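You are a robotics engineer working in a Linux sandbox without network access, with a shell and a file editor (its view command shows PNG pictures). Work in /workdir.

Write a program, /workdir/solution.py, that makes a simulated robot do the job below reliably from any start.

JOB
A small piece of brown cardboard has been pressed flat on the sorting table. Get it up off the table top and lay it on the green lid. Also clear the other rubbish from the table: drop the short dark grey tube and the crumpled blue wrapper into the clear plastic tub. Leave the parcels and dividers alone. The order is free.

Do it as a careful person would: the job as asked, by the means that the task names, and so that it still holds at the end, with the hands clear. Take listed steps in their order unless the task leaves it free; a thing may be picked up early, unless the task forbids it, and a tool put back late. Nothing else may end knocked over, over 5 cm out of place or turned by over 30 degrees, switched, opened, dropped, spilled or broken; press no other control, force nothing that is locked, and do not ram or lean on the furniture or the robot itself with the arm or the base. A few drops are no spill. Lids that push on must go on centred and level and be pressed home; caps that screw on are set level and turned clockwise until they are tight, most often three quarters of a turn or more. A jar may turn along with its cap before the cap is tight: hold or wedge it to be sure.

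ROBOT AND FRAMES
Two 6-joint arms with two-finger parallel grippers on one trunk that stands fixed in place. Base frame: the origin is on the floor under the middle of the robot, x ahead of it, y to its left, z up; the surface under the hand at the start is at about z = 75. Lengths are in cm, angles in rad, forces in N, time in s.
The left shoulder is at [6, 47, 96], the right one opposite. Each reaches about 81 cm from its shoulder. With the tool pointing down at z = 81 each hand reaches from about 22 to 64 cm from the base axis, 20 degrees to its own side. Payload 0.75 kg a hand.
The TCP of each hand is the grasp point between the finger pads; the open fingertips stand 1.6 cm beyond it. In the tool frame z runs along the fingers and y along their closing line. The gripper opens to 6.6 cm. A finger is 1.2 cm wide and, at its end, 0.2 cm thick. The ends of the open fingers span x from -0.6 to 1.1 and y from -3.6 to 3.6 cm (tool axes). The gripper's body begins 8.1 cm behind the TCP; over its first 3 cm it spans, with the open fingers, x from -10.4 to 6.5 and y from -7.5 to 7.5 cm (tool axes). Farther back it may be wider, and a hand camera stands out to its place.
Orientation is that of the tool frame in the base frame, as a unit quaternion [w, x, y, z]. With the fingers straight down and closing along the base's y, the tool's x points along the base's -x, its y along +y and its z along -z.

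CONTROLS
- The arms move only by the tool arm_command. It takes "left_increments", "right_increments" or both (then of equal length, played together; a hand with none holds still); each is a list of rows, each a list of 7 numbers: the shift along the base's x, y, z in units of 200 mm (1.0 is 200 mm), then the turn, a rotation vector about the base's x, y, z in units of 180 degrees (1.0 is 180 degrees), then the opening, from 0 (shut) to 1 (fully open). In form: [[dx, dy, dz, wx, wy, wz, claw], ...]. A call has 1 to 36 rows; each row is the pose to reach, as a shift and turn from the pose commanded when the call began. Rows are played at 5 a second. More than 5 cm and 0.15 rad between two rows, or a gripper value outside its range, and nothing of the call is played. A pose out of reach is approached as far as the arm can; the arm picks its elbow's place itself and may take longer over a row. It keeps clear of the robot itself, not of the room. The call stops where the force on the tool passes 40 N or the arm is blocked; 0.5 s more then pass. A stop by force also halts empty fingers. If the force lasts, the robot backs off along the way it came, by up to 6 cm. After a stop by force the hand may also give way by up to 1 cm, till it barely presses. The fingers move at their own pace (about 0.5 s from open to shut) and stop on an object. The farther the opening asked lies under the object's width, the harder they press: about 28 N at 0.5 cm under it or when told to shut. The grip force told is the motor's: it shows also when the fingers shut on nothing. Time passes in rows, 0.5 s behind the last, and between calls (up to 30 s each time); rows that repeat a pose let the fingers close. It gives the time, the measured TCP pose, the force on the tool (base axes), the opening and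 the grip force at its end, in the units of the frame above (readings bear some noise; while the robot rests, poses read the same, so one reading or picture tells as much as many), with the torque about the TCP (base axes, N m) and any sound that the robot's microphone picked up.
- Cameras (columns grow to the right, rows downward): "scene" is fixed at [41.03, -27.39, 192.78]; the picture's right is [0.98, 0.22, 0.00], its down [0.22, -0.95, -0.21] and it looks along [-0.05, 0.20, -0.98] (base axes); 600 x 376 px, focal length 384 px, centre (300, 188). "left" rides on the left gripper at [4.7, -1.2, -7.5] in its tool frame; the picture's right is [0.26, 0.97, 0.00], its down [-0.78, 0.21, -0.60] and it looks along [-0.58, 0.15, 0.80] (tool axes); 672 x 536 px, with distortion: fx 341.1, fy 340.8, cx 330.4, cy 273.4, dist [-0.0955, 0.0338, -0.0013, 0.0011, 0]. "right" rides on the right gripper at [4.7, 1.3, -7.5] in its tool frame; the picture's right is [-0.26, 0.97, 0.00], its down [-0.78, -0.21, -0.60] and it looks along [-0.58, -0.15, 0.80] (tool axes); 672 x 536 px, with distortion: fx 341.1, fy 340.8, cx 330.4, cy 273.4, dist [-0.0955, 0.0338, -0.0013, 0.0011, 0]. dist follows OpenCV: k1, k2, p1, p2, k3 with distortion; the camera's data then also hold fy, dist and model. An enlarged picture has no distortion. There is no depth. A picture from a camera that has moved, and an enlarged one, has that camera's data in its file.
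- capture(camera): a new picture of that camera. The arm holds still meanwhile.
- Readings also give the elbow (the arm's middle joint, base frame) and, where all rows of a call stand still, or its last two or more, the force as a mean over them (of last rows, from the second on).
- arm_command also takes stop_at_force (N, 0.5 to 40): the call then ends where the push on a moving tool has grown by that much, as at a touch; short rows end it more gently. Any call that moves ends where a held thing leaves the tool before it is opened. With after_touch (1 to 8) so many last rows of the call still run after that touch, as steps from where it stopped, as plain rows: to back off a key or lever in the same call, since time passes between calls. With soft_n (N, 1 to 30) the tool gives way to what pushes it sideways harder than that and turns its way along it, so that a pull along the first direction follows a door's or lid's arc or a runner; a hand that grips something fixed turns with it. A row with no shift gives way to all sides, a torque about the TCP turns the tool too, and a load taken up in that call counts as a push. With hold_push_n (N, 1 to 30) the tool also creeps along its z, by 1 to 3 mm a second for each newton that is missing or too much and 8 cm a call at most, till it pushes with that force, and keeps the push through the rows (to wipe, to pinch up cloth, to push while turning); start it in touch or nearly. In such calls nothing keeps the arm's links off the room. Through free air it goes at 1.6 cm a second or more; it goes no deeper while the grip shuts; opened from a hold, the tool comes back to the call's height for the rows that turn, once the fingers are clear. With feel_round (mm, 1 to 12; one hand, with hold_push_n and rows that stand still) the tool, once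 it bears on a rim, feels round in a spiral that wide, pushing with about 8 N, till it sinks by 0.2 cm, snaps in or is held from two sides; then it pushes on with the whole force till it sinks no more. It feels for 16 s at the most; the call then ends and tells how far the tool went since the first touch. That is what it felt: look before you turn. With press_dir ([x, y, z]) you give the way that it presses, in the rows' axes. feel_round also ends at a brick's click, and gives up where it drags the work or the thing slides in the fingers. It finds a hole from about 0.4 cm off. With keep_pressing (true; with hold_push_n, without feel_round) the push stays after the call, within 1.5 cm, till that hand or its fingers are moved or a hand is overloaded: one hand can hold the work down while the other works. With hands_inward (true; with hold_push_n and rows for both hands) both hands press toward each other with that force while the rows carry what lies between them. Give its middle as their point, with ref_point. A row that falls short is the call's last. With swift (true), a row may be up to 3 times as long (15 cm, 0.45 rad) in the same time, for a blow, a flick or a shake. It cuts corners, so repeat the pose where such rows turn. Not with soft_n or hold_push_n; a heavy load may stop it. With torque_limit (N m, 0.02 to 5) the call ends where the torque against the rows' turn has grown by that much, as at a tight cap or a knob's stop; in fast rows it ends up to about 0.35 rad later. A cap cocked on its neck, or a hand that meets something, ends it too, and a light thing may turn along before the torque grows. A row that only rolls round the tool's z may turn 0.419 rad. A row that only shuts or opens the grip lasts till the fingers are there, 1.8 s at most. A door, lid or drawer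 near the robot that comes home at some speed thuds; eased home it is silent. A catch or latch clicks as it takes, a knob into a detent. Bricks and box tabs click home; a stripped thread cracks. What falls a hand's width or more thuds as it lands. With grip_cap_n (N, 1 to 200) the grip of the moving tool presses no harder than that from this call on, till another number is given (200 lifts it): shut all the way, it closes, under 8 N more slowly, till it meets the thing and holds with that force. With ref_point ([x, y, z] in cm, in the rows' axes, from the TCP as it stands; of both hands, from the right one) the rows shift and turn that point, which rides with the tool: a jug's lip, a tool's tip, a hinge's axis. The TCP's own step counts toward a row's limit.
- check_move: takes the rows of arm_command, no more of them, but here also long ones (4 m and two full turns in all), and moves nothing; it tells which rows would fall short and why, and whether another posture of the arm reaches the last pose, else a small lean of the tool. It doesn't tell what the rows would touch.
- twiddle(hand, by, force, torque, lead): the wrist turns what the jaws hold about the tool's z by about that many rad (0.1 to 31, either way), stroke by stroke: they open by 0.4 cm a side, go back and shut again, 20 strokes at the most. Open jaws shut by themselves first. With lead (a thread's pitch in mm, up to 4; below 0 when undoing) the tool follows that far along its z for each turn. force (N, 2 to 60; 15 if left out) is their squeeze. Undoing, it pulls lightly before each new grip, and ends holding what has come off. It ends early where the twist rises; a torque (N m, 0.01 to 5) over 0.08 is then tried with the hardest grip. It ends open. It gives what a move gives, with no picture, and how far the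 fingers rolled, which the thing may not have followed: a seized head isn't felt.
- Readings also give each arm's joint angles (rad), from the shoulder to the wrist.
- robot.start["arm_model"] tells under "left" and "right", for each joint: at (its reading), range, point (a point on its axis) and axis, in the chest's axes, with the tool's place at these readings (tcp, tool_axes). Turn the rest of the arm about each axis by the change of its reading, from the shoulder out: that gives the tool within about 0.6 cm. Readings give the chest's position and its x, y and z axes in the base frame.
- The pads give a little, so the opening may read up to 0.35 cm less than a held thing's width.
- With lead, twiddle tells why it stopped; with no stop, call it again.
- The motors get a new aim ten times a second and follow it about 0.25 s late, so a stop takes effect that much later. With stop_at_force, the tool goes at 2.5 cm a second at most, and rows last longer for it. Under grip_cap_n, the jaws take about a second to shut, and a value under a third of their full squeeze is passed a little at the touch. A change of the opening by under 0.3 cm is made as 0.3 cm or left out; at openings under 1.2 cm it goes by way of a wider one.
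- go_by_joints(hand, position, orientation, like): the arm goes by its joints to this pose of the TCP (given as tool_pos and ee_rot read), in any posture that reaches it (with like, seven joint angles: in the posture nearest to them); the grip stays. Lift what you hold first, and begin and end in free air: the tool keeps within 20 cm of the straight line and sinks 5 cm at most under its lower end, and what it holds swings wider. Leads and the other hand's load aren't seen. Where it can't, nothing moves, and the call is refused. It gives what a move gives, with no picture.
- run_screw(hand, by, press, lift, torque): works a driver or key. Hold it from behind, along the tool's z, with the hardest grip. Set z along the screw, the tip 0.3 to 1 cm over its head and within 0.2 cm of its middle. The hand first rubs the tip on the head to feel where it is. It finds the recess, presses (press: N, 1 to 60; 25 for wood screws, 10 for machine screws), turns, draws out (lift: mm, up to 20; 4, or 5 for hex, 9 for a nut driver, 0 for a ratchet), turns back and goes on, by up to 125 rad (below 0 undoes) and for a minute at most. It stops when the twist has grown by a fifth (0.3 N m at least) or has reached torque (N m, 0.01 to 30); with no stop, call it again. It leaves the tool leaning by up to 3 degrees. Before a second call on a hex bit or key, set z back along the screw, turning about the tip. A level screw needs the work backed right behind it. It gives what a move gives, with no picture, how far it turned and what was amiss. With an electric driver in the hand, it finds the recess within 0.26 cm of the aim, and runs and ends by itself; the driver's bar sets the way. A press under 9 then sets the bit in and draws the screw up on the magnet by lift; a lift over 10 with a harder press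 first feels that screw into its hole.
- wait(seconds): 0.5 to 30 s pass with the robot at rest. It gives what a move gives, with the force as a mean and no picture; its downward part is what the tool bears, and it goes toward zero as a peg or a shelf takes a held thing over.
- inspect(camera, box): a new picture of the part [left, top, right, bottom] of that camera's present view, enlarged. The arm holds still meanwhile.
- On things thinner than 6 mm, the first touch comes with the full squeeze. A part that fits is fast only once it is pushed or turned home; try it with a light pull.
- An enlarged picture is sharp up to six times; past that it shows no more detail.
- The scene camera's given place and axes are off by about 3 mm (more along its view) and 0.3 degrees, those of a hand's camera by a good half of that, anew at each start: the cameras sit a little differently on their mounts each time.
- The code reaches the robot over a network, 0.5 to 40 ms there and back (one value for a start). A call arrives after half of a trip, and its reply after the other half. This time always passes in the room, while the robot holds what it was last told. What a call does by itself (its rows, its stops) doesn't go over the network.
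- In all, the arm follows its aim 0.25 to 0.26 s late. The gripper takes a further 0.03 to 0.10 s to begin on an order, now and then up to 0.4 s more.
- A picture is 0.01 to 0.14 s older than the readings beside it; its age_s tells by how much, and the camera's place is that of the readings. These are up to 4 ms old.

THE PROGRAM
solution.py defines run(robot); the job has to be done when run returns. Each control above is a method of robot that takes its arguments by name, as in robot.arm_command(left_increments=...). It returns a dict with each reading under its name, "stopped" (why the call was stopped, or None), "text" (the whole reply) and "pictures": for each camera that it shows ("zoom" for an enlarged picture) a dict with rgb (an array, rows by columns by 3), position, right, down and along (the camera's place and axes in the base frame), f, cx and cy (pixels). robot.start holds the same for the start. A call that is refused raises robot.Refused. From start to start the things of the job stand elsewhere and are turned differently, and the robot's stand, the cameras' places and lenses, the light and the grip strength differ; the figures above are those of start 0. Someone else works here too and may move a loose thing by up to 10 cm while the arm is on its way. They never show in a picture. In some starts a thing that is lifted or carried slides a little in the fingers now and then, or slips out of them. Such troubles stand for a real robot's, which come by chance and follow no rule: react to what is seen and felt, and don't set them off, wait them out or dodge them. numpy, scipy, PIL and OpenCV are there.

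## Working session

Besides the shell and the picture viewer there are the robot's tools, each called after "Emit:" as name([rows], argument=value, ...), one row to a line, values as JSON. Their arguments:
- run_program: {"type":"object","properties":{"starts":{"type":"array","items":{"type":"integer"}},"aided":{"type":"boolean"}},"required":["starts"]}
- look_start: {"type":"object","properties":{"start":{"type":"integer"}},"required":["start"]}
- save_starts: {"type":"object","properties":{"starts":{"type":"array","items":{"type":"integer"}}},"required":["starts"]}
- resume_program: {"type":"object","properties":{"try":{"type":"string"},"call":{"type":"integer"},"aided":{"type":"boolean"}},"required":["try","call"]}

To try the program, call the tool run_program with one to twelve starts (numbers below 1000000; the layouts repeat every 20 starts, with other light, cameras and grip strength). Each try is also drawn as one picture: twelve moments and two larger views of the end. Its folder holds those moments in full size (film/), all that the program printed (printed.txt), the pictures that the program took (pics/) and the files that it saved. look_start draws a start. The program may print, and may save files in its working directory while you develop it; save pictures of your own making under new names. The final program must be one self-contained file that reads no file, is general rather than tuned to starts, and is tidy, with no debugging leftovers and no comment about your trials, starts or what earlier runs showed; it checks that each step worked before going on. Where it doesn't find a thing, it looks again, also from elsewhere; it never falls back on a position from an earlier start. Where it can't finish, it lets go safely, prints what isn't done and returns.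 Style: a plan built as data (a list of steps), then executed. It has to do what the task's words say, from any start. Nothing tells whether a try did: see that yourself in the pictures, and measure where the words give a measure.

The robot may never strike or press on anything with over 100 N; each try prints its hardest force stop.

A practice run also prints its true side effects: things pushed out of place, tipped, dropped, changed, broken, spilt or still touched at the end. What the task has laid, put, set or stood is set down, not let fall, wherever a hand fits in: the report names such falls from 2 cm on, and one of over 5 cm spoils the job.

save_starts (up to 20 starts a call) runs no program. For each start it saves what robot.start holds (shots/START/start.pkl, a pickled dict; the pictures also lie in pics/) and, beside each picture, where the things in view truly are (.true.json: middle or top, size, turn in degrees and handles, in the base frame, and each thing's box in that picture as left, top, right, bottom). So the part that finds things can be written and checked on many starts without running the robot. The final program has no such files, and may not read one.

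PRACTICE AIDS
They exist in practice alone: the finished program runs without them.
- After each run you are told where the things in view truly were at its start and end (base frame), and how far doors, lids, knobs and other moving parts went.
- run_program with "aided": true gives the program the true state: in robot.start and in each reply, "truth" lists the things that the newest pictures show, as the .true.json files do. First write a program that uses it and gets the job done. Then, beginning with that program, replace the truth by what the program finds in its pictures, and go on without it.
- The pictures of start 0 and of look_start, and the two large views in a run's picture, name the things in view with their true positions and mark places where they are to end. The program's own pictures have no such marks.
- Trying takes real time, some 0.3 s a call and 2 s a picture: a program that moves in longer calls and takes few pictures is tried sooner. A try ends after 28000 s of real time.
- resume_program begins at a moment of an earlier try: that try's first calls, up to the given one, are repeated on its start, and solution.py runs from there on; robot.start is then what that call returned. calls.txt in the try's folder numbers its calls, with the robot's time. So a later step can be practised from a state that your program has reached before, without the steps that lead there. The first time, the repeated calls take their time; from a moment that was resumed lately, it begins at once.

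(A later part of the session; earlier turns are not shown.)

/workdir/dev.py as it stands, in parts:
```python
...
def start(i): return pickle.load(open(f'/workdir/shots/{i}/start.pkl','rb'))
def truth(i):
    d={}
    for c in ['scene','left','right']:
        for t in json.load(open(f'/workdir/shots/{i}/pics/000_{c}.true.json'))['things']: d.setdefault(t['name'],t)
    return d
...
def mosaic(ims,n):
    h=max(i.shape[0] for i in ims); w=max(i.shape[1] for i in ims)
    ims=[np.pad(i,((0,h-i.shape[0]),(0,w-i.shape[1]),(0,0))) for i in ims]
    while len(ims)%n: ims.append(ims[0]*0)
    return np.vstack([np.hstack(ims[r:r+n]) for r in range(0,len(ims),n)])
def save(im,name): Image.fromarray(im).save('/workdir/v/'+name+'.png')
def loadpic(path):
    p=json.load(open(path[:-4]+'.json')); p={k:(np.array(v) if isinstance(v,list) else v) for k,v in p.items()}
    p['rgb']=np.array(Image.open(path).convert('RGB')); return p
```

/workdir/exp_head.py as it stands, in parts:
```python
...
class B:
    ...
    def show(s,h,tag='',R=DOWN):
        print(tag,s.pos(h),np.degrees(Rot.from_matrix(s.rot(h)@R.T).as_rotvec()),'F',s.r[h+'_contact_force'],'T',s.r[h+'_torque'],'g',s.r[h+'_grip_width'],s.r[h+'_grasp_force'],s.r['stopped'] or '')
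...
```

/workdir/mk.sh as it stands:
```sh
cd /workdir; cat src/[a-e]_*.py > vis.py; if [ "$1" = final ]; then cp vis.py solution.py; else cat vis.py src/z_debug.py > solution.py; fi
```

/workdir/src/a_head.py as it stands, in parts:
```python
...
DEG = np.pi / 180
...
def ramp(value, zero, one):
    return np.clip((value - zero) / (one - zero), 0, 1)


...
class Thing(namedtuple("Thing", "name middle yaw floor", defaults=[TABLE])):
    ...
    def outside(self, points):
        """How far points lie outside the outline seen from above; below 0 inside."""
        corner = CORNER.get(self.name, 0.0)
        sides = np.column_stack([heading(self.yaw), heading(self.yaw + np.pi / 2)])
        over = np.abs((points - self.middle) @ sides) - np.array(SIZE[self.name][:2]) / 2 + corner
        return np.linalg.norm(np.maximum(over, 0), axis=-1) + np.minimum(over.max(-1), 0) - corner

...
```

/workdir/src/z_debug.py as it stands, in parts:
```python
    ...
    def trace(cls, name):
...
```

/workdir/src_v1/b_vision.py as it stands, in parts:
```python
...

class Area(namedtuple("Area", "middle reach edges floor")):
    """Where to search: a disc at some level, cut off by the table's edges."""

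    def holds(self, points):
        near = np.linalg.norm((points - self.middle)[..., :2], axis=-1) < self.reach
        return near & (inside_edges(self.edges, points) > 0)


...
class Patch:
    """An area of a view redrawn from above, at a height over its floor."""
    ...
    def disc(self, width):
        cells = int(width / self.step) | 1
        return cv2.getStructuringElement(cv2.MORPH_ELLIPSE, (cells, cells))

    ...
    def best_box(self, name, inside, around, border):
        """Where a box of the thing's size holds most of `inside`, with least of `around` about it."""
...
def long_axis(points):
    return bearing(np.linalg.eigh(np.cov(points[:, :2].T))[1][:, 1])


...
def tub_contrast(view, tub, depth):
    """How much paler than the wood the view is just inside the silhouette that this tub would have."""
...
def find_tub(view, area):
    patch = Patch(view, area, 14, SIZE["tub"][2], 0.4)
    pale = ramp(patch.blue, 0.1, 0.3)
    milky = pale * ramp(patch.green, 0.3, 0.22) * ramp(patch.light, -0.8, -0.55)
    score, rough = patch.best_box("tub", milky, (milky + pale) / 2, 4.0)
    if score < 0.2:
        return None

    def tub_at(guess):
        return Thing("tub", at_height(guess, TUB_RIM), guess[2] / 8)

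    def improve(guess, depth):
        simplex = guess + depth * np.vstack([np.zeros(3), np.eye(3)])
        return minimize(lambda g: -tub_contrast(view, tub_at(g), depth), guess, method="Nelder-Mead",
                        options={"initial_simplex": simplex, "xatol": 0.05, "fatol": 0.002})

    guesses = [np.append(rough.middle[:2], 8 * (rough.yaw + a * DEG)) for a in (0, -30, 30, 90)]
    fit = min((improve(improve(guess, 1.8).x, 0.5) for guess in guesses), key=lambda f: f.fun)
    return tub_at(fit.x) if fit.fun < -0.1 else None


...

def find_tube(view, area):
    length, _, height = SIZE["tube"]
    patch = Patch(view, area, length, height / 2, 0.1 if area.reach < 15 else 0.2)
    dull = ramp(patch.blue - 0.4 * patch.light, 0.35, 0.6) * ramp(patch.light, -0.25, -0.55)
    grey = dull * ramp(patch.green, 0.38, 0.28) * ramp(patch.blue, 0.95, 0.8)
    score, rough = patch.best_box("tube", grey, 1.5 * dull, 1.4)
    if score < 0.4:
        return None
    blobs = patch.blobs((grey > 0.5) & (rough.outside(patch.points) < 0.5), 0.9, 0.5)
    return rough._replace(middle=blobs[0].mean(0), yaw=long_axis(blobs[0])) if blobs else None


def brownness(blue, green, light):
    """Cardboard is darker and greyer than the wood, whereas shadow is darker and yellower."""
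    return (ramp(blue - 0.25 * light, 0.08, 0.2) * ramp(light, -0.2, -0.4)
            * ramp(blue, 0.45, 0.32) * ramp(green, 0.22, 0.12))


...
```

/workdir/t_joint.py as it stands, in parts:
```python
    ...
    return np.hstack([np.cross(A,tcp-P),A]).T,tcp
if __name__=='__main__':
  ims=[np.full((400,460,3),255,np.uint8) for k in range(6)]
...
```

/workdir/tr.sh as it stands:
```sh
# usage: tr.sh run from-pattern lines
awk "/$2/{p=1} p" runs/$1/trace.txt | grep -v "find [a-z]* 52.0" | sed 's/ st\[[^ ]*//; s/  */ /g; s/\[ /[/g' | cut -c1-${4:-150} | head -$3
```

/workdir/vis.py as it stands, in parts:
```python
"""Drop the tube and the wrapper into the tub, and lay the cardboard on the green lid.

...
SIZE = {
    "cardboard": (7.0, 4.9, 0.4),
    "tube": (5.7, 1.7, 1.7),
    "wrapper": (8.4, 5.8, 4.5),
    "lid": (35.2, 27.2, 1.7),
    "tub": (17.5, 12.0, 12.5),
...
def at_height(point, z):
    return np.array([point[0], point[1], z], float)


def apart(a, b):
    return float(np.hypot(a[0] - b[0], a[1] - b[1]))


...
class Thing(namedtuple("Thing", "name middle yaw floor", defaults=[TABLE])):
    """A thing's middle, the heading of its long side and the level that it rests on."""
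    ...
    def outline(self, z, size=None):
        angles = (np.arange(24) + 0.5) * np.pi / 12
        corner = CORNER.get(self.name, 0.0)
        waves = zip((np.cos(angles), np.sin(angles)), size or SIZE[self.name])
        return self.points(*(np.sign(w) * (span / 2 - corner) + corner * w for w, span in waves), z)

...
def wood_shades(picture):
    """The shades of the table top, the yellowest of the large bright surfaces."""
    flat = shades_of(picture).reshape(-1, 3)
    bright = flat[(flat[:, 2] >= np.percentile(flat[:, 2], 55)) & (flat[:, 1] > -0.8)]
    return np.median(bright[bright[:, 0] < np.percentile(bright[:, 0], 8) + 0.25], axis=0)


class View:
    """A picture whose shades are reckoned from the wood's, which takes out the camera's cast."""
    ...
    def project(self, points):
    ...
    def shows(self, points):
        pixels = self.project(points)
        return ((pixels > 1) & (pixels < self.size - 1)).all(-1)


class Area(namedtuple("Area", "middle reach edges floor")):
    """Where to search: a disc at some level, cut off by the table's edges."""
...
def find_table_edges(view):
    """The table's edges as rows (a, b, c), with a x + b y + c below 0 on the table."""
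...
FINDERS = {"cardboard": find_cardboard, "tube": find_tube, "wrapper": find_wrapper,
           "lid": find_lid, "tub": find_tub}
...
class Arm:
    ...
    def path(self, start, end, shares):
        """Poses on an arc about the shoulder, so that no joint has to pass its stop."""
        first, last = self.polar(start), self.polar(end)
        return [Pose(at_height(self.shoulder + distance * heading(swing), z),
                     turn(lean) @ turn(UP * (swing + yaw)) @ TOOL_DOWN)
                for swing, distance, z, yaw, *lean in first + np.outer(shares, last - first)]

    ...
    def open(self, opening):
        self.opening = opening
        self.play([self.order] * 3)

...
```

```bash
cd /workdir && python -c "
from dev import *
L=lambda r,n: cv2.resize(loadpic(f'runs/010_start{r}/pics/{n}.png')['rgb'],(600,376))
save(mosaic([L(23,'042_zoom'),L(23,'047_zoom'),L(34,'070_zoom'),L(34,'071_zoom'),L(34,'103_zoom'),L(34,'174_zoom')],2),'a')"; sh tr.sh 010_start34 "^recover" 400 190 | grep -v "find.*None" | sed -n '75,125p' | cut -c1-150
```

```text
 63 inspect scene ca[27.7,-22.2,75.2]0/0 sp[65.0,13.1,76.2]34/90 pl[65.0,13.8,81.2]-124/0 cr[29.2,0.6,77.2]53/0
 64 inspect scene ca[27.7,-22.2,75.2]0/0 sp[65.0,13.1,76.2]34/90 pl[65.0,13.8,81.2]-124/0 cr[29.2,0.6,77.2]53/0
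 65 inspect scene ca[27.7,-22.2,75.2]0/0 sp[65.0,13.1,76.2]34/90 pl[65.0,13.8,81.2]-124/0 cr[29.2,0.6,77.2]53/0
 66 inspect scene ca[27.7,-22.2,75.2]0/0 sp[65.0,13.1,76.2]34/90 pl[65.0,13.8,81.2]-124/0 cr[29.2,0.6,77.2]53/0
 67 inspect scene ca[27.7,-22.2,75.2]0/0 sp[65.0,13.1,76.2]34/90 pl[65.0,13.8,81.2]-124/0 cr[29.2,0.6,77.2]53/0
 68 inspect scene ca[27.7,-22.2,75.2]0/0 sp[65.0,13.1,76.2]34/90 pl[65.0,13.8,81.2]-124/0 cr[29.2,0.6,77.2]53/0
 69 82.7 l 9 [30.03, 30.36, 101.57] F [2.1, -0.1, 6.9] g 3.71 0.1 miss [0.03 0.36 -0.43] [-0.8 0.8 0.9]
 70 capture left ca[27.7,-22.2,75.2]0/0 sp[65.0,13.1,76.2]34/90 pl[65.0,13.8,81.2]-124/0 cr[29.2,0.6,77.2]53/0
 71 85.9 l 11 [30.09, 5.08, 101.54] F [-12.3, 18.8, -8.8] g 3.71 0.0 miss [0.09 0.08 -0.46] [0.6 0.6 0.3]
 72 capture left ca[27.7,-22.2,75.2]0/0 sp[65.0,13.1,76.2]34/90 pl[65.0,13.8,81.2]-124/0 cr[29.2,0.6,77.2]53/0
 73 88.3 l 8 [44.99, 17.91, 101.72] F [-8.7, 4.8, -3.9] g 3.71 0.1 miss [-0.01 -0.09 -0.28] [0.1 0.5 0.3]
 74 capture left ca[27.7,-22.2,75.2]0/0 sp[65.0,13.1,76.2]34/90 pl[65.0,13.8,81.2]-124/0 cr[29.2,0.6,77.2]53/0
 75 92.3 l 16 [29.07, 49.77, 106.91] F [11.5, 1.9, 4.9] g 3.71 0.0 miss [0.19 0.46 0.93] [-0.8 -0.5 -0. ]
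 76 95.8 r 15 [29.69, -30.44, 101.4] F [-8.9, -7.8, -3.8] g 6.6 0.0 miss [-0.31 -0.44 -0.6 ] [1. 1.6 -0.5]
 77 capture right ca[27.7,-22.2,75.2]0/0 sp[65.0,13.1,76.2]34/90 pl[65.0,13.8,81.2]-124/0 cr[29.2,0.6,77.2]53/0
 78 98.8 r 11 [30.35, -4.88, 101.68] F [-11.0, -20.4, -8.2] g 6.6 0.2 miss [0.35 0.12 -0.32] [-0.3 -0.1 0. ]
 79 capture right ca[27.7,-22.2,75.2]0/0 sp[65.0,13.1,76.2]34/90 pl[65.0,13.8,81.2]-124/0 cr[29.2,0.6,77.2]53/0
 80 101.1 r 8 [45.09, -18.03, 101.37] F [-6.1, -3.6, -8.1] g 6.6 0.1 miss [0.09 -0.03 -0.63] [0.2 0.8 0.1]
 81 capture right ca[27.7,-22.2,75.2]0/0 sp[65.0,13.1,76.2]34/90 pl[65.0,13.8,81.2]-124/0 cr[29.2,0.6,77.2]53/0
 82 106.7 r 24 [23.89, -62.29, 107.03] F [10.9, -8.0, 5.9] g 6.6 0.0 miss [0.31 -0.48 1.05] [1.5 -1.3 -0. ]
SETBACK the tube is nowhere to be seen
SETBACK the tube is nowhere to be seen
recover
 83 107.6 l 2 [28.89, 49.79, 106.82] F [5.3, 0.6, 0.5] g 3.71 0.0 
survey tube tub
 84 capture scene ca[27.7,-22.2,75.2]0/0 sp[65.0,13.1,76.2]34/90 pl[65.0,13.8,81.2]-124/0 cr[29.2,0.6,77.2]53/0
 85 inspect scene ca[27.7,-22.2,75.2]0/0 sp[65.0,13.1,76.2]34/90 pl[65.0,13.8,81.2]-124/0 cr[29.2,0.6,77.2]53/0
 find tub 4.0 [65.37 12.55 87.5 ] 146.3
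 86 inspect scene ca[27.7,-22.2,75.2]0/0 sp[65.0,13.1,76.2]34/90 pl[65.0,13.8,81.2]-124/0 cr[29.2,0.6,77.2]53/0
 87 inspect scene ca[27.7,-22.2,75.2]0/0 sp[65.0,13.1,76.2]34/90 pl[65.0,13.8,81.2]-124/0 cr[29.2,0.6,77.2]53/0
 88 inspect scene ca[27.7,-22.2,75.2]0/0 sp[65.0,13.1,76.2]34/90 pl[65.0,13.8,81.2]-124/0 cr[29.2,0.6,77.2]53/0
 89 inspect scene ca[27.7,-22.2,75.2]0/0 sp[65.0,13.1,76.2]34/90 pl[65.0,13.8,81.2]-124/0 cr[29.2,0.6,77.2]53/0
 90 inspect scene ca[27.7,-22.2,75.2]0/0 sp[65.0,13.1,76.2]34/90 pl[65.0,13.8,81.2]-124/0 cr[29.2,0.6,77.2]53/0
 91 inspect scene ca[27.7,-22.2,75.2]0/0 sp[65.0,13.1,76.2]34/90 pl[65.0,13.8,81.2]-124/0 cr[29.2,0.6,77.2]53/0
 92 inspect scene ca[27.7,-22.2,75.2]0/0 sp[65.0,13.1,76.2]34/90 pl[65.0,13.8,81.2]-124/0 cr[29.2,0.6,77.2]53/0
 93 inspect scene ca[27.7,-22.2,75.2]0/0 sp[65.0,13.1,76.2]34/90 pl[65.0,13.8,81.2]-124/0 cr[29.2,0.6,77.2]53/0
 94 inspect scene ca[27.7,-22.2,75.2]0/0 sp[65.0,13.1,76.2]34/90 pl[65.0,13.8,81.2]-124/0 cr[29.2,0.6,77.2]53/0
 95 inspect scene ca[27.7,-22.2,75.2]0/0 sp[65.0,13.1,76.2]34/90 pl[65.0,13.8,81.2]-124/0 cr[29.2,0.6,77.2]53/0
 96 113.2 l 9 [29.86, 30.58, 101.72] F [-9.3, 6.2, -4.8] g 3.71 0.2 miss [-0.14 0.58 -0.28] [-0.2 1.2 1. ]
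 97 capture left ca[27.7,-22.2,75.2]0/0 sp[65.0,13.1,76.2]34/90 pl[65.0,13.8,81.2]-124/0 cr[29.2,0.6,77.2]53/0
 98 116.1 l 11 [30.29, 4.76, 101.71] F [-11.3, 18.6, -9.1] g 3.71 0.1 miss [0.29 -0.24 -0.29] [-0.7 0. 0.4]
 99 capture left ca[27.7,-22.2,75.2]0/0 sp[65.0,13.1,76.2]34/90 pl[65.0,13.8,81.2]-124/0 cr[29.2,0.6,77.2]53/0
 100 118.5 l 8 [44.99, 17.98, 102.05] F [-11.5, 6.3, -3.7] g 3.71 0.1 miss [-0.01 -0.02 0.05] [0.3 0.3 0. ]
 101 capture left ca[27.7,-22.2,75.2]0/0 sp[65.0,13.1,76.2]34/90 pl[65.0,13.8,81.2]-124/0 cr[29.2,0.6,77.2]53/0
 find tube 24.0 [66.35 14.81 75.85] 151.8
survey wrapper tub
 102 122.4 l 16 [29.16, 49.78, 106.93] F [10.2, 1.8, 4.6] g 3.71 0.1 miss [0.28 0.47 0.95] [-1. -0.5 0.1]
 103 capture scene ca[27.7,-22.2,75.2]0/0 sp[65.0,13.1,76.2]34/90 pl[65.0,13.8,81.2]-124/0 cr[29.2,0.6,77.2]53/0
 104 inspect scene ca[27.7,-22.2,75.2]0/0 sp[65.0,13.1,76.2]34/90 pl[65.0,13.8,81.2]-124/0 cr[29.2,0.6,77.2]53/0
 find tub 4.0 [65.29 12.53 87.5 ] 146.3
 105 inspect scene ca[27.7,-22.2,75.2]0/0 sp[65.0,13.1,76.2]34/90 pl[65.0,13.8,81.2]-124/0 cr[29.2,0.6,77.2]53/0
```

View /workdir/v/a.png

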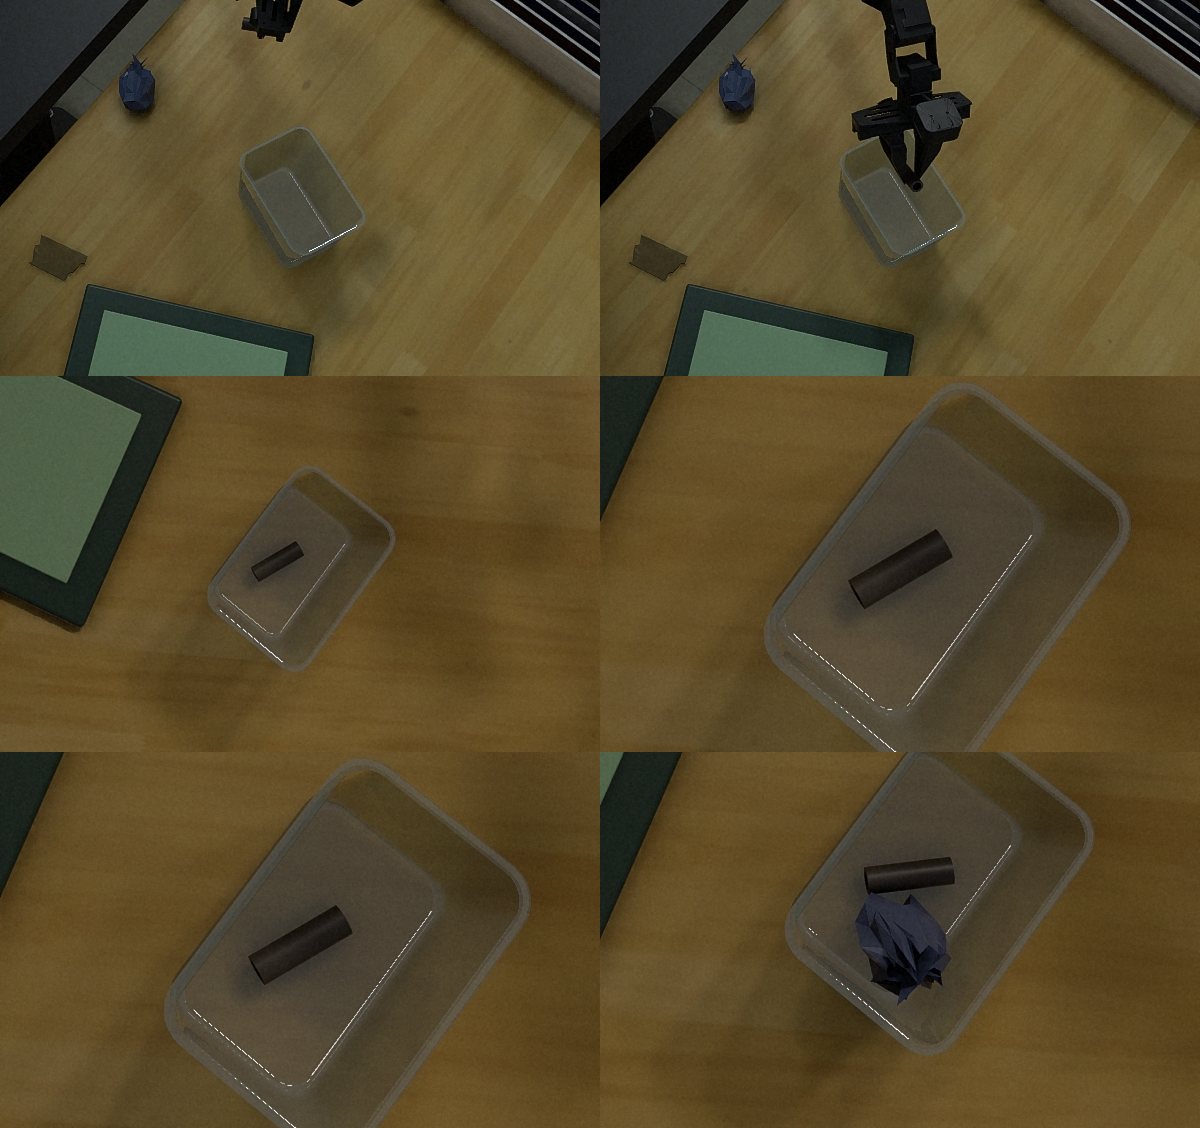

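```bash
cd /workdir && cat > ds.py <<'E'
from dev import *
import re,glob,os
import vis as V
NM={'ca':'cardboard','sp':'tube','cr':'wrapper','pl':'tub','st':'lid'}
def items(run):
    pics=sorted(glob.glob(run+'/pics/*.png'),key=lambda f:int(os.path.basename(f).split('_')[0]))
    if not os.path.exists(run+'/trace.txt'): return
    L=[l for l in open(run+'/trace.txt') if re.match(r'\s+\d+ (capture|inspect)',l)]
    pics=[p for p in pics if not os.path.basename(p).startswith('000')]
    if len(L)!=len(pics): print('mismatch',run,len(L),len(pics)); return
    wood={c:V.wood_shades(loadpic(f'{run}/pics/000_{c}.png')) for c in('scene','left','right')}
    edges=V.find_table_edges(V.View(loadpic(f'{run}/pics/000_scene.png'),wood['scene']))
    for l,p in zip(L,pics):
        T={NM[m[0]]:(np.array(eval(m[1])),float(m[2]),float(m[3])) for m in re.findall(r'(ca|sp|cr|pl|st)(\[[^\]]*\])(-?\d+)/(\d+)',l)}
        cam=l.split()[2]
        yield p,cam,wood[cam],edges,T
E
cat > t_det.py <<'E'
from ds import *
import sys,time
from multiprocessing import Pool
cv2.setNumThreads(1)
name=sys.argv[1]
def job(run):
    out=[];rng=np.random.default_rng(0)
    for p,cam,wood,edges,T in items(run):
        if cam!='scene' or name not in T: continue
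        pic=loadpic(p); v=V.View(pic,wood); c,yaw,tilt=T[name]
        if name=='tub': c=V.at_height(c,87.5)
        th=V.Thing(name,c,0); 
        if not v.shows(th.outline(c[2],(V.SIZE[name][0]+1,)*2)).all(): continue
        floor=V.LID_TOP if name=='cardboard' and c[2]>76.5 else V.TABLE
        if name!='tub' and c[2]>80: continue
        if 'zoom' in p: a=V.Area(c+np.r_[rng.uniform(-4,4,2),0],12. if name in('tub','lid') else 10.,edges,floor)
        else: a=V.Area(V.WORK_MIDDLE,V.WORK_REACH,edges,floor)
        t=time.process_time(); r=V.FINDERS[name](v,a); t=time.process_time()-t
        out.append((p,None if r is None else V.apart(r.middle,c),t,v.project(c), 'tub' in T and name!='tub' and V.apart(T['tub'][0],c)<8))
    return out
if __name__=='__main__':
    R=sum(Pool(8).map(job,sorted(sum([glob.glob(f'runs/{k}_start*') for k in sys.argv[2:]],[]))),[])
    for z in(True,False):
      for tub in(False,True):
        S=[r for r in R if ('zoom' in r[0])==z and r[4]==tub]
        if S: print('zoom' if z else 'scene','in tub' if tub else '',len(S),'none',sum(r[1] is None for r in S),'far',sum(r[1] is not None and r[1]>2.3 for r in S),'cpu',np.mean([r[2] for r in S]).round(2))
    bad=[r for r in R if (r[1] is None and 'zoom' in r[0]) or (r[1] or 0)>2.3]; ims=[];seen={}
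    for p,d,t,uv,_ in bad:
        k=p.split('/')[1]; seen[k]=seen.get(k,0)+1
        if seen[k]>2: continue
        pic=loadpic(p); h=int(pic['f']/115*(V.SIZE[name][0]*.7+5))
        im=cv2.resize(cv2.getRectSubPix(pic['rgb'],(2*h,2*h),tuple(map(float,uv))),(200,200)); cv2.putText(im,p[5:].replace('start','').replace('/pics/',' ')[:-4]+(' %.1f'%d if d else ''),(2,12),0,.4,(255,255,255)); ims.append(im)
    if ims: save(mosaic(ims[:28],7),'a')
E
nproc; time python t_det.py tube 008 009 010
```

```text
2multiprocessing.pool.RemoteTraceback: 
"""
Traceback (most recent call last):
  File "/workdir/t_det.py", line 8, in job
    for p,cam,wood,edges,T in items(run):
                              ~~~~~^^^^^
  File "/workdir/ds.py", line 16, in items
    yield p,cam,wood[cam],edges,T
                ~~~~^^^^^
KeyError: "{'camera':"
"""

The above exception was the direct cause of the following exception:

Traceback (most recent call last):
  File "/workdir/t_det.py", line 22, in <module>
    R=sum(Pool(8).map(job,sorted(sum([glob.glob(f'runs/{k}_start*') for k in sys.argv[2:]],[]))),[])
          ~~~~~~~~~~~^^^^^^^^^^^^^^^^^^^^^^^^^^^^^^^^^^^^^^^^^^^^^^^^^^^^^^^^^^^^^^^^^^^^^^^^^^^
KeyError: "{'camera':"

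real	1m42.576s
user	3m12.578s
sys	0m4.950s
```

View /workdir/v/a.png

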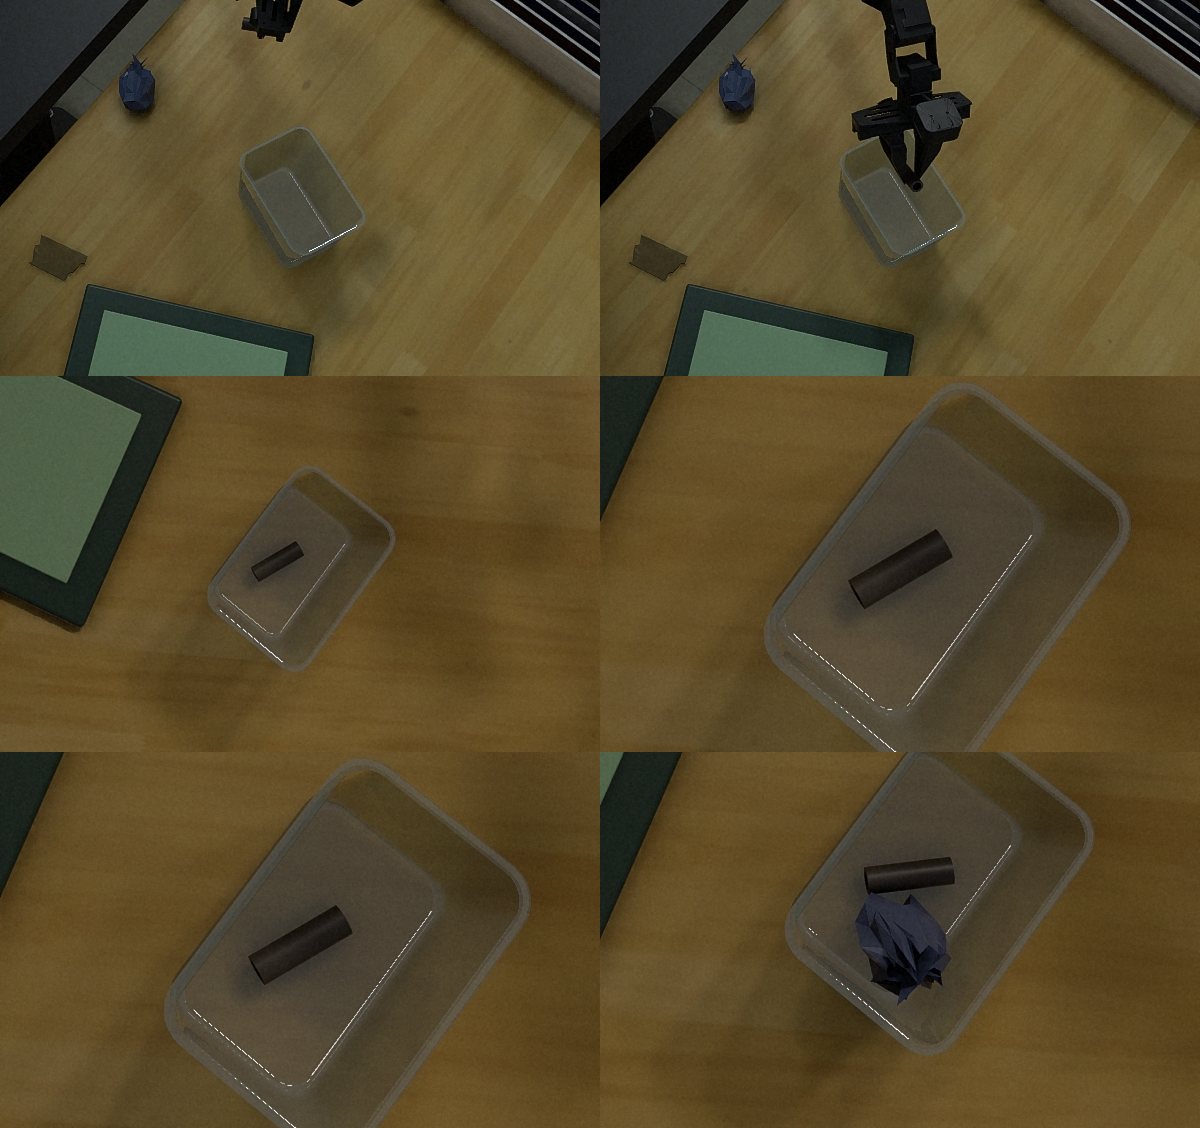

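```bash
cd /workdir && sed -i 's/Pool(8)/Pool(2)/' t_det.py && sed -i "s/cam=l.split()\[2\]/cam=re.search('scene|left|right',l).group(0)/" ds.py && time python t_det.py tube 009 010
```

```text
zoom  81 none 0 far 0 cpu 0.18
zoom in tub 307 none 109 far 132 cpu 0.17
scene  48 none 0 far 0 cpu 0.55
scene in tub 141 none 23 far 11 cpu 0.54
real	1m36.867s
user	3m2.009s
sys	0m4.159s
```

View /workdir/v/a.png

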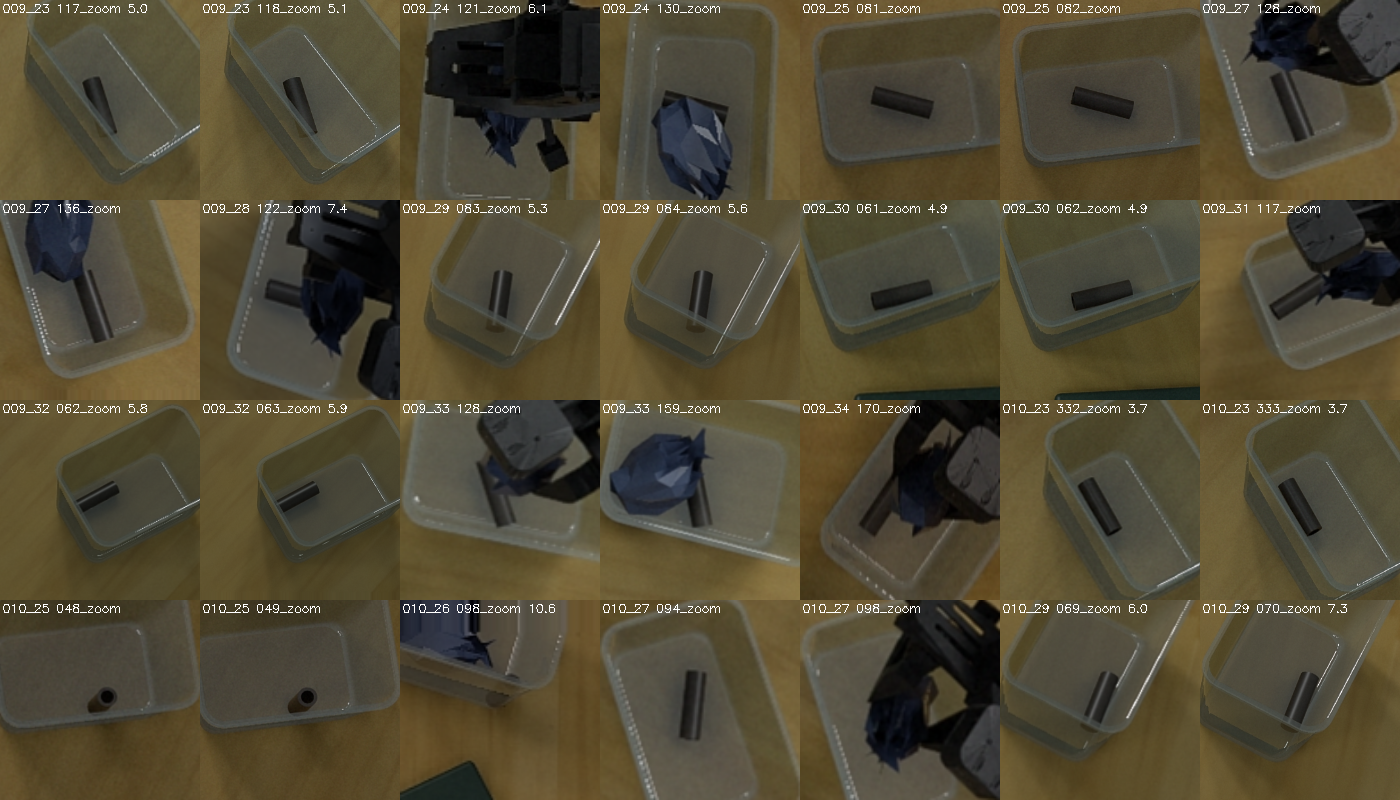

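```bash
cd /workdir && python - <<'E'
s=open('src/b_vision.py').read()
old=s[s.index("def find_tube"):s.index("def brownness")]
new='''def find_tube(view, area):
    length, width, height = SIZE["tube"]
    patch = Patch(view, area, length, height / 2, 0.1 if area.reach < 15 else 0.2)
    surroundings = cv2.morphologyEx(patch.light, cv2.MORPH_OPEN, patch.disc(0.9))
    surroundings = cv2.morphologyEx(surroundings, cv2.MORPH_CLOSE, patch.disc(4.5 * width))
    dull = ramp(patch.blue - 0.4 * patch.light, 0.35, 0.6) * ramp(surroundings - patch.light, 0.2, 0.45)
    grey = dull * ramp(patch.green, 0.38, 0.28) * ramp(patch.blue, 0.95, 0.8)
    score, rough = patch.best_box("tube", grey, np.maximum(1.5 * dull, patch.light < -1), 1.4)
    if score < 0.22:
        return None
    blobs = patch.blobs((grey > 0.5) & (rough.outside(patch.points) < 0.5), 0.9, 0.5)
    return rough._replace(middle=blobs[0].mean(0), yaw=long_axis(blobs[0])) if blobs else None


'''
open('src/b_vision.py','w').write(s.replace(old,new))
s=open('t_det.py').read()
s=s.replace("        if name!='tub' and c[2]>80: continue\n","        if name!='tub' and c[2]>80: continue\n        if name=='tube' and 'wrapper' in T and V.apart(T['wrapper'][0],c)<7 and c[0]>45: continue\n        key=(tuple(c.round()),'zoom' in p,tuple(np.round(T.get('wrapper',T[name])[0])),tuple(np.round(T.get('tube',T[name])[0])))\n        if key in seen: continue\n        seen.add(key)\n").replace("out=[];rng","seen=set();out=[];rng")
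open('t_det.py','w').write(s)
E
sh mk.sh; time python t_det.py tube 009 010
```

```text
zoom  37 none 0 far 0 cpu 0.24
zoom in tub 56 none 0 far 0 cpu 0.24
scene  35 none 0 far 0 cpu 0.59
scene in tub 30 none 1 far 0 cpu 0.59
real	0m41.058s
user	1m13.656s
sys	0m1.751s
```

View /workdir/v/a.png

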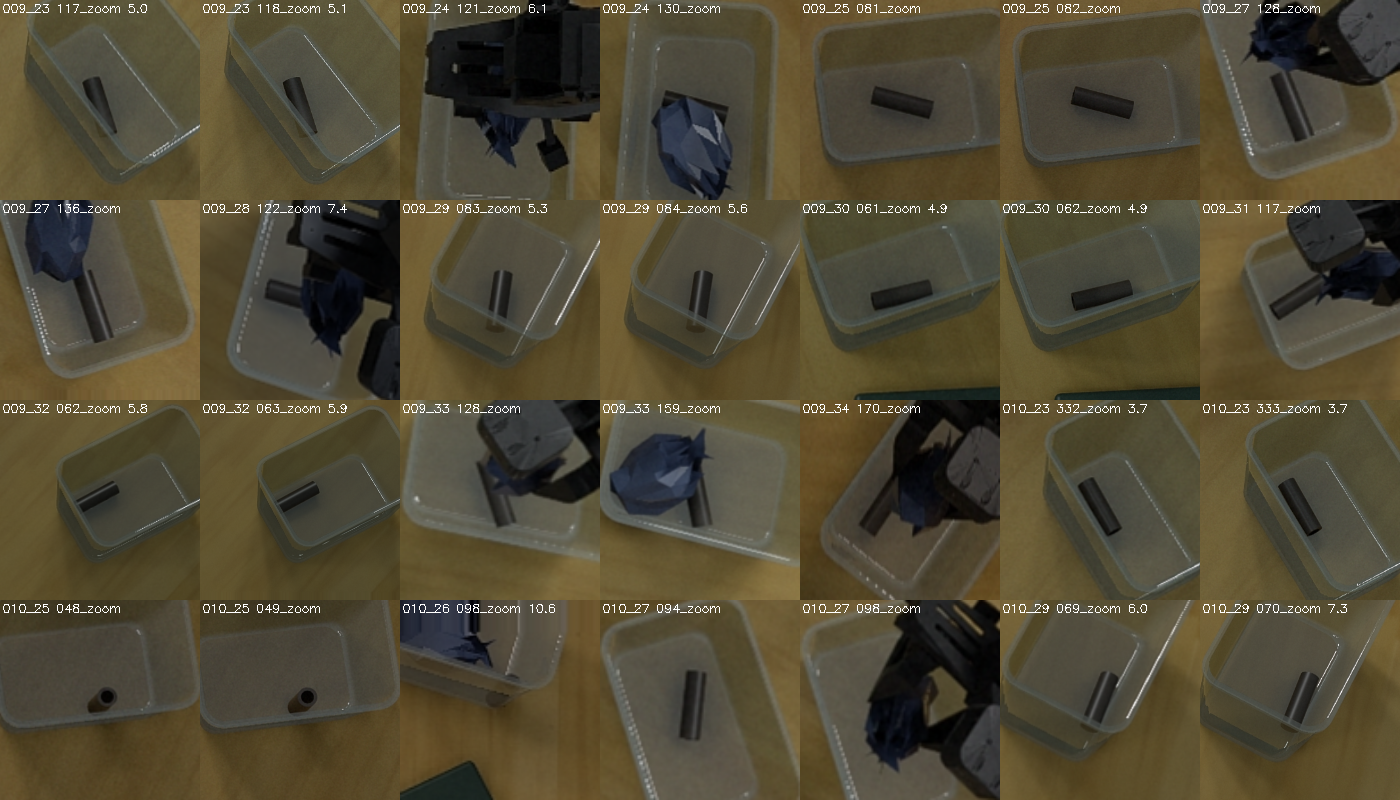

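```bash
cd /workdir && cat > t_fp.py <<'E'
from dev import *
import vis as V, sys
np.set_printoptions(precision=1,suppress=True)
bb=V.Patch.best_box; S=[]
def f(s,*a):
    r=bb(s,*a); S.append(r); return r
V.Patch.best_box=f
name=sys.argv[1]
for i in range(20):
    st=start(i); T=truth(i); pic=st['pictures']['scene']; v=V.View(pic,V.wood_shades(pic)); e=V.find_table_edges(v)
    c=[np.array(t['centre']) for k,t in T.items() if k[:2]=={'tube':'sp','cardboard':'ca'}[name]][0]
    class A(V.Area):
        def holds(s,p): return V.Area.holds(s,p)&(np.linalg.norm((p-c)[...,:2],axis=-1)>7)
    V.FINDERS[name](v,V.Area(V.WORK_MIDDLE,V.WORK_REACH,e,75.)); r=V.FINDERS[name](v,A(V.WORK_MIDDLE,V.WORK_REACH,e,75.))
    m=S[-1][1].middle
    print(i,'%.2f %.2f'%(S[-2][0],S[-1][0]),m,r is not None,min((round(V.apart(t['centre'],m),1),k) for k,t in T.items() if 'centre' in t))
E
python t_fp.py tube; time python t_det.py tub 010
```

```text
0 0.83 0.53 [25.7 14.7 75.8] False (13.7, 'crumpled wrapper')
1 0.90 0.51 [20.3 19.9 75.8] True (13.0, 'spent roll core')
2 0.65 0.48 [28.7 -7.7 75.8] True (11.4, 'cardboard scrap')
3 0.84 0.61 [22.1 28.5 75.8] True (17.2, 'spent roll core')
4 0.96 0.58 [26.9 35.9 75.8] True (16.7, 'crumpled wrapper')
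5 0.91 0.46 [36.7 22.9 75.8] True (7.5, 'spent roll core')
6 0.96 0.53 [22.5 16.5 75.8] True (11.8, 'crumpled wrapper')
7 0.83 0.55 [ 22.7 -17.7  75.8] True (8.6, 'cardboard scrap')
8 0.87 0.15 [14.7 21.5 75.8] False (18.3, 'spent roll core')
9 0.90 0.58 [ 24.5 -17.7  75.8] True (11.8, 'cardboard scrap')
10 0.92 0.47 [28.3 38.5 75.8] True (18.7, 'spent roll core')
11 0.89 0.43 [24.1 35.3 75.8] True (19.2, 'spent roll core')
12 0.94 0.50 [ 29.3 -19.1  75.8] True (7.3, 'cardboard scrap')
13 0.84 0.28 [20.1 32.5 75.8] True (16.6, 'spent roll core')
14 0.90 0.49 [29.5 21.1 75.8] True (8.5, 'spent roll core')
15 0.76 0.60 [47.5 45.5 75.8] True (34.4, 'plastic tub')
16 0.95 0.43 [34.7 10.7 75.8] True (7.1, 'spent roll core')
17 0.97 0.49 [21.9 -5.7 75.8] False (14.5, 'crumpled wrapper')
18 0.90 0.50 [25.1  9.9 75.8] True (9.0, 'crumpled wrapper')
19 0.89 0.48 [39.9 20.7 75.8] True (7.0, 'spent roll core')
zoom  101 none 1 far 9 cpu 0.19
scene  41 none 0 far 0 cpu 0.29
real	0m22.774s
user	0m38.727s
sys	0m0.417s
```

```bash
cd /workdir && python - <<'E'
s=open('src/b_vision.py').read()
s=s.replace('np.maximum(1.5 * dull, patch.light < -1), 1.4)','1.5 * np.maximum(dull, patch.light < -1), 1.4)')
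old=s[s.index("    guesses = [np.append(rough.middle"):s.index("    return tub_at(fit.x)")]
new='''    shifts = np.arange(-6, 7, 1.5)
    guesses = np.array(list(product(rough.middle[0] + shifts, rough.middle[1] + shifts,
                                    8 * np.arange(0, 180, 15) * DEG)))
    guesses = sorted(guesses, key=lambda guess: -tub_contrast(view, tub_at(guess), 1.8))
    fit = min((improve(improve(guess, 1.2).x, 0.5) for guess in guesses[:5]), key=lambda f: f.fun)
'''
open('src/b_vision.py','w').write(s.replace(old,new))
E
sh mk.sh; cat > t_fp.py <<'E'
from ds import *
import sys
np.set_printoptions(precision=1,suppress=True)
bb=V.Patch.best_box; S=[]
def f(s,*a):
    r=bb(s,*a); S.append(r); return r
V.Patch.best_box=f
name=sys.argv[1]
for run in sorted(sum([glob.glob(f'runs/{k}_start*') for k in sys.argv[2:]],[])):
  out=[]
  for p,cam,wood,e,T in [x for x in items(run) if 'scene.png' in x[0]][::4][:2]:
    v=V.View(loadpic(p),wood)
    if name not in T: continue
    c=T[name][0]
    class A(V.Area):
        def holds(s,p): return V.Area.holds(s,p)&(np.linalg.norm((p-c)[...,:2],axis=-1)>7)
    V.FINDERS[name](v,V.Area(V.WORK_MIDDLE,V.WORK_REACH,e,75.)); r=V.FINDERS[name](v,A(V.WORK_MIDDLE,V.WORK_REACH,e,75.))
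    m=S[-1][1].middle
    out+=['%.2f %.2f'%(S[-2][0],S[-1][0]),m[:2],r is not None,min((round(V.apart(t[0],m),1),k) for k,t in T.items())]
  print(run[5:],*out)
E
python t_fp.py tube 009 010; time python t_det.py tub 009 010
```

```text
009_start23 0.88 0.31 [29.3  5.9] True (5.0, 'wrapper')
009_start24 0.98 0.36 [22.3 30.7] False (13.2, 'wrapper') 0.34 0.34 [22.3 30.7] False (34.6, 'tub')
009_start25 0.88 0.18 [36.5 -2.1] False (2.9, 'wrapper') 0.42 0.18 [26.7 22.1] False (32.9, 'tube')
009_start27 0.87 0.59 [49.7 45.7] True (35.7, 'tube') 0.60 0.56 [49.7 45.7] True (34.5, 'tube')
009_start28 0.97 0.08 [38.3  9.1] False (2.8, 'wrapper') 0.61 0.01 [ 48.1 -56.3] False (33.9, 'lid')
009_start29 0.87 0.43 [48.7 45.7] False (35.4, 'tube') 0.37 0.37 [48.7 45.7] False (47.9, 'tub')
009_start30 0.97 0.29 [58.7 10.9] True (5.0, 'tub') 0.70 0.18 [ 26.9 -35.5] False (16.7, 'cardboard')
009_start31 0.93 0.33 [20.7  7.7] False (18.9, 'wrapper') 0.89 0.30 [20.7  7.7] False (33.8, 'tube')
009_start32 0.83 0.30 [ 49.9 -56.3] False (28.8, 'lid') 0.46 0.30 [20.9  1.1] False (15.5, 'cardboard')
009_start33 0.90 0.19 [38.1  0.5] False (3.6, 'wrapper') 0.41 0.15 [14.9 36.3] False (40.7, 'cardboard')
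009_start34 0.88 0.16 [22.3  9.7] False (11.4, 'wrapper') 0.16 0.16 [22.3  9.7] False (32.4, 'cardboard')
009_start35 0.79 0.28 [ 22.3 -13.7] False (7.2, 'cardboard') 0.77 0.27 [ 22.3 -13.5] False (7.3, 'cardboard')
010_start23 0.87 0.31 [29.3  5.9] True (5.0, 'wrapper') 0.87 0.31 [28.9  5.5] True (5.0, 'wrapper')
010_start25 0.83 0.25 [26.7 21.1] False (17.3, 'tube') 0.30 0.29 [26.7 21.3] False (33.1, 'cardboard')
010_start26 0.98 0.12 [ 21.1 -16.9] False (12.2, 'cardboard') 0.29 0.29 [22.3 10.9] False (21.6, 'cardboard')
010_start27 0.83 0.58 [49.7 45.7] True (35.7, 'tube') 0.59 0.59 [49.7 45.7] True (33.6, 'tube')
010_start29 0.87 0.34 [48.7 45.7] False (35.4, 'tube') 0.32 0.32 [20.7 -9.7] False (20.5, 'cardboard')
010_start32 0.85 0.30 [ 49.9 -56.3] False (28.8, 'lid') 0.65 0.31 [ 49.9 -56.3] False (28.8, 'lid')
010_start33 0.86 0.21 [38.3  0.5] False (3.4, 'wrapper') 0.86 0.48 [51.9  6.7] True (3.7, 'wrapper')
010_start34 0.87 0.17 [22.3  9.7] False (11.4, 'wrapper') 1.00 0.15 [22.3  9.7] False (11.4, 'wrapper')
010_start35 0.77 0.28 [ 22.3 -13.7] False (7.2, 'cardboard') 0.68 0.26 [ 22.3 -13.7] False (7.2, 'cardboard')
010_start36 0.88 0.30 [21.5 -7.3] False (11.6, 'cardboard') 0.30 0.30 [21.5 -7.3] False (11.6, 'cardboard')
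010_start37 0.95 0.48 [21.1 -8.7] True (17.6, 'wrapper') 0.80 0.48 [21.1 -8.7] True (20.8, 'cardboard')
010_start38 0.90 0.14 [25.1 -1.7] False (2.8, 'wrapper') 0.77 0.09 [ 24.1 -19.1] False (1.5, 'cardboard')
zoom  167 none 0 far 3 cpu 0.47
scene  70 none 0 far 0 cpu 0.57
real	1m10.780s
user	2m12.903s
sys	0m0.646s
```

View /workdir/v/a.png

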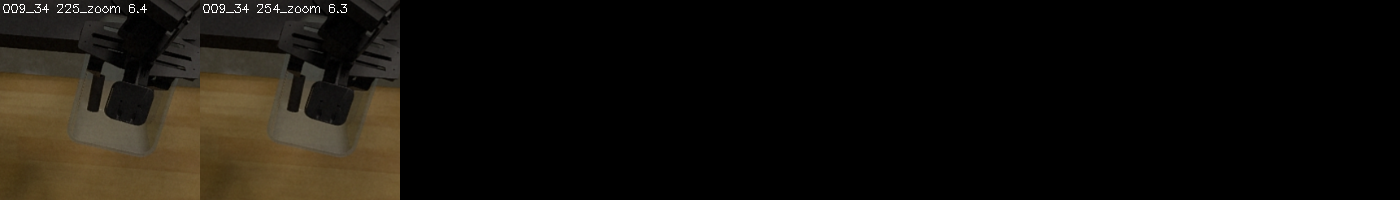

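```bash
cd /workdir && python - <<'E'
s=open('src/b_vision.py').read()
old=s[s.index("def find_tube"):s.index("def brownness")]
new='''def find_tube(view, area):
    length, width, height = SIZE["tube"]
    patch = Patch(view, area, length, height / 2, 0.1 if area.reach < 15 else 0.2)
    surroundings = cv2.morphologyEx(patch.light, cv2.MORPH_OPEN, patch.disc(0.9))
    surroundings = cv2.morphologyEx(surroundings, cv2.MORPH_CLOSE, patch.disc(6 * width))
    grey = (ramp(patch.blue - 0.4 * patch.light, 0.35, 0.6) * ramp(surroundings - patch.light, 0.2, 0.45)
            * ramp(patch.green, 0.38, 0.28) * ramp(patch.blue, 0.95, 0.8))
    best, tube = area.share, None
    for blob in patch.blobs(grey > 0.5, 0.9, 0.8):
        seen = Thing("tube", blob.mean(0), long_axis(blob), area.floor)
        out = seen.outside(patch.points)
        likeness = (grey[out < -0.2].mean() - (patch.light[abs(out - 1) < 0.4] < -1).mean() / 2
                    - 2 * (seen.outside(blob) > 0.35).mean())
        if likeness > best:
            best, tube = likeness, seen
    return tube


'''
s=s.replace(old,new)
s=s.replace('''class Area(namedtuple("Area", "middle reach edges floor")):
    """Where to search: a disc at some level, cut off by the table's edges."""''','''class Area(namedtuple("Area", "middle reach edges floor share", defaults=[0.55])):
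    """Where to search: a disc at some level, cut off by edges; and how much of a tube must show."""''')
open('src/b_vision.py','w').write(s)
E
sh mk.sh; cat > t_fp.py <<'E'
from ds import *
import sys,inspect
from multiprocessing import Pool
cv2.setNumThreads(1)
np.set_printoptions(precision=1,suppress=True)
src=inspect.getsource(V.find_tube).replace("        if likeness > best:","        S.append((likeness,seen))\n        if likeness > best:")
V.S=[]; exec(src,V.__dict__)
def job(run):
  out=[];seen=set()
  for p,cam,wood,e,T in items(run):
    if 'tube' not in T or T['tube'][0][2]>80 or cam!='scene': continue
    if 'wrapper' in T and (T['wrapper'][0][0]>48 or T['wrapper'][0][2]>80): continue
    c=T['tube'][0]; pic=loadpic(p); key=(tuple(c.round()),round(pic['f']/300))
    if key in seen: continue
    seen.add(key); v=V.View(pic,wood); z='zoom' in p
    V.S.clear(); V.find_tube(v,V.Area(c,19. if pic['f']<1200 else 10.,e,75.) if z else V.Area(V.WORK_MIDDLE,V.WORK_REACH,e,75.))
    vis=v.shows(V.Thing('x',c,0).outline(76,(7,7))).all()
    tr=max([s for s,t in V.S if V.apart(t.middle,c)<2.5],default=-1) if vis else np.nan
    fp=max([(s,tuple(t.middle[:2].round())) for s,t in V.S if V.apart(t.middle,c)>=2.5],default=(-1,))
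    out.append((p,z,'tub' in T and V.apart(T['tub'][0],c)<8,tr,fp))
  return out
R=sum(Pool(2).map(job,sorted(sum([glob.glob(f'runs/{k}_start*') for k in sys.argv[1:]],[]))),[])
for z in (0,1):
  for tub in (0,1):
    S=[r for r in R if r[1]==z and r[2]==tub]; print('zoom',z,'tub',tub,len(S),'true',' '.join('%.2f'%v for v in np.sort([r[3] for r in S])[:14]),'med %.2f'%np.nanmedian([r[3] for r in S]))
for r in sorted(R,key=lambda r:-r[4][0])[:14]: print(r[0],'%.2f'%r[4][0],np.array(r[4][1]))
E
time python t_fp.py 009 010
```

```text
zoom 0 tub 0 34 true 0.83 0.84 0.88 0.88 0.89 0.89 0.90 0.90 0.90 0.90 0.91 0.91 0.91 0.92 med 0.92
zoom 0 tub 1 23 true 0.18 0.29 0.53 0.68 0.73 0.74 0.80 0.85 0.90 0.92 0.98 0.99 1.00 1.00 med 0.99
zoom 1 tub 0 70 true 0.74 0.75 0.79 0.81 0.82 0.82 0.83 0.83 0.84 0.84 0.88 0.90 0.90 0.90 med 0.95
zoom 1 tub 1 71 true 0.41 0.42 0.43 0.45 0.46 0.65 0.66 0.67 0.68 0.68 0.69 0.70 0.70 0.75 med 0.91
runs/010_start23/pics/233_scene.png 0.68 [29.  6.]
runs/009_start23/pics/004_scene.png 0.67 [29.  6.]
runs/010_start23/pics/181_scene.png 0.65 [29.  6.]
runs/010_start38/pics/051_scene.png 0.65 [26. -2.]
runs/010_start23/pics/004_scene.png 0.65 [29.  6.]
runs/010_start36/pics/004_scene.png 0.65 [ 45. -30.]
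runs/010_start23/pics/074_scene.png 0.65 [29.  6.]
runs/009_start23/pics/116_scene.png 0.64 [29.  6.]
runs/009_start32/pics/004_scene.png 0.63 [38.  5.]
runs/009_start29/pics/085_zoom.png 0.63 [60. -8.]
runs/010_start32/pics/004_scene.png 0.63 [38.  5.]
runs/010_start32/pics/066_scene.png 0.63 [38.  5.]
runs/009_start29/pics/083_zoom.png 0.63 [60. -8.]
runs/009_start32/pics/061_scene.png 0.62 [38.  5.]
real	0m14.295s
user	0m27.006s
sys	0m0.900s
```

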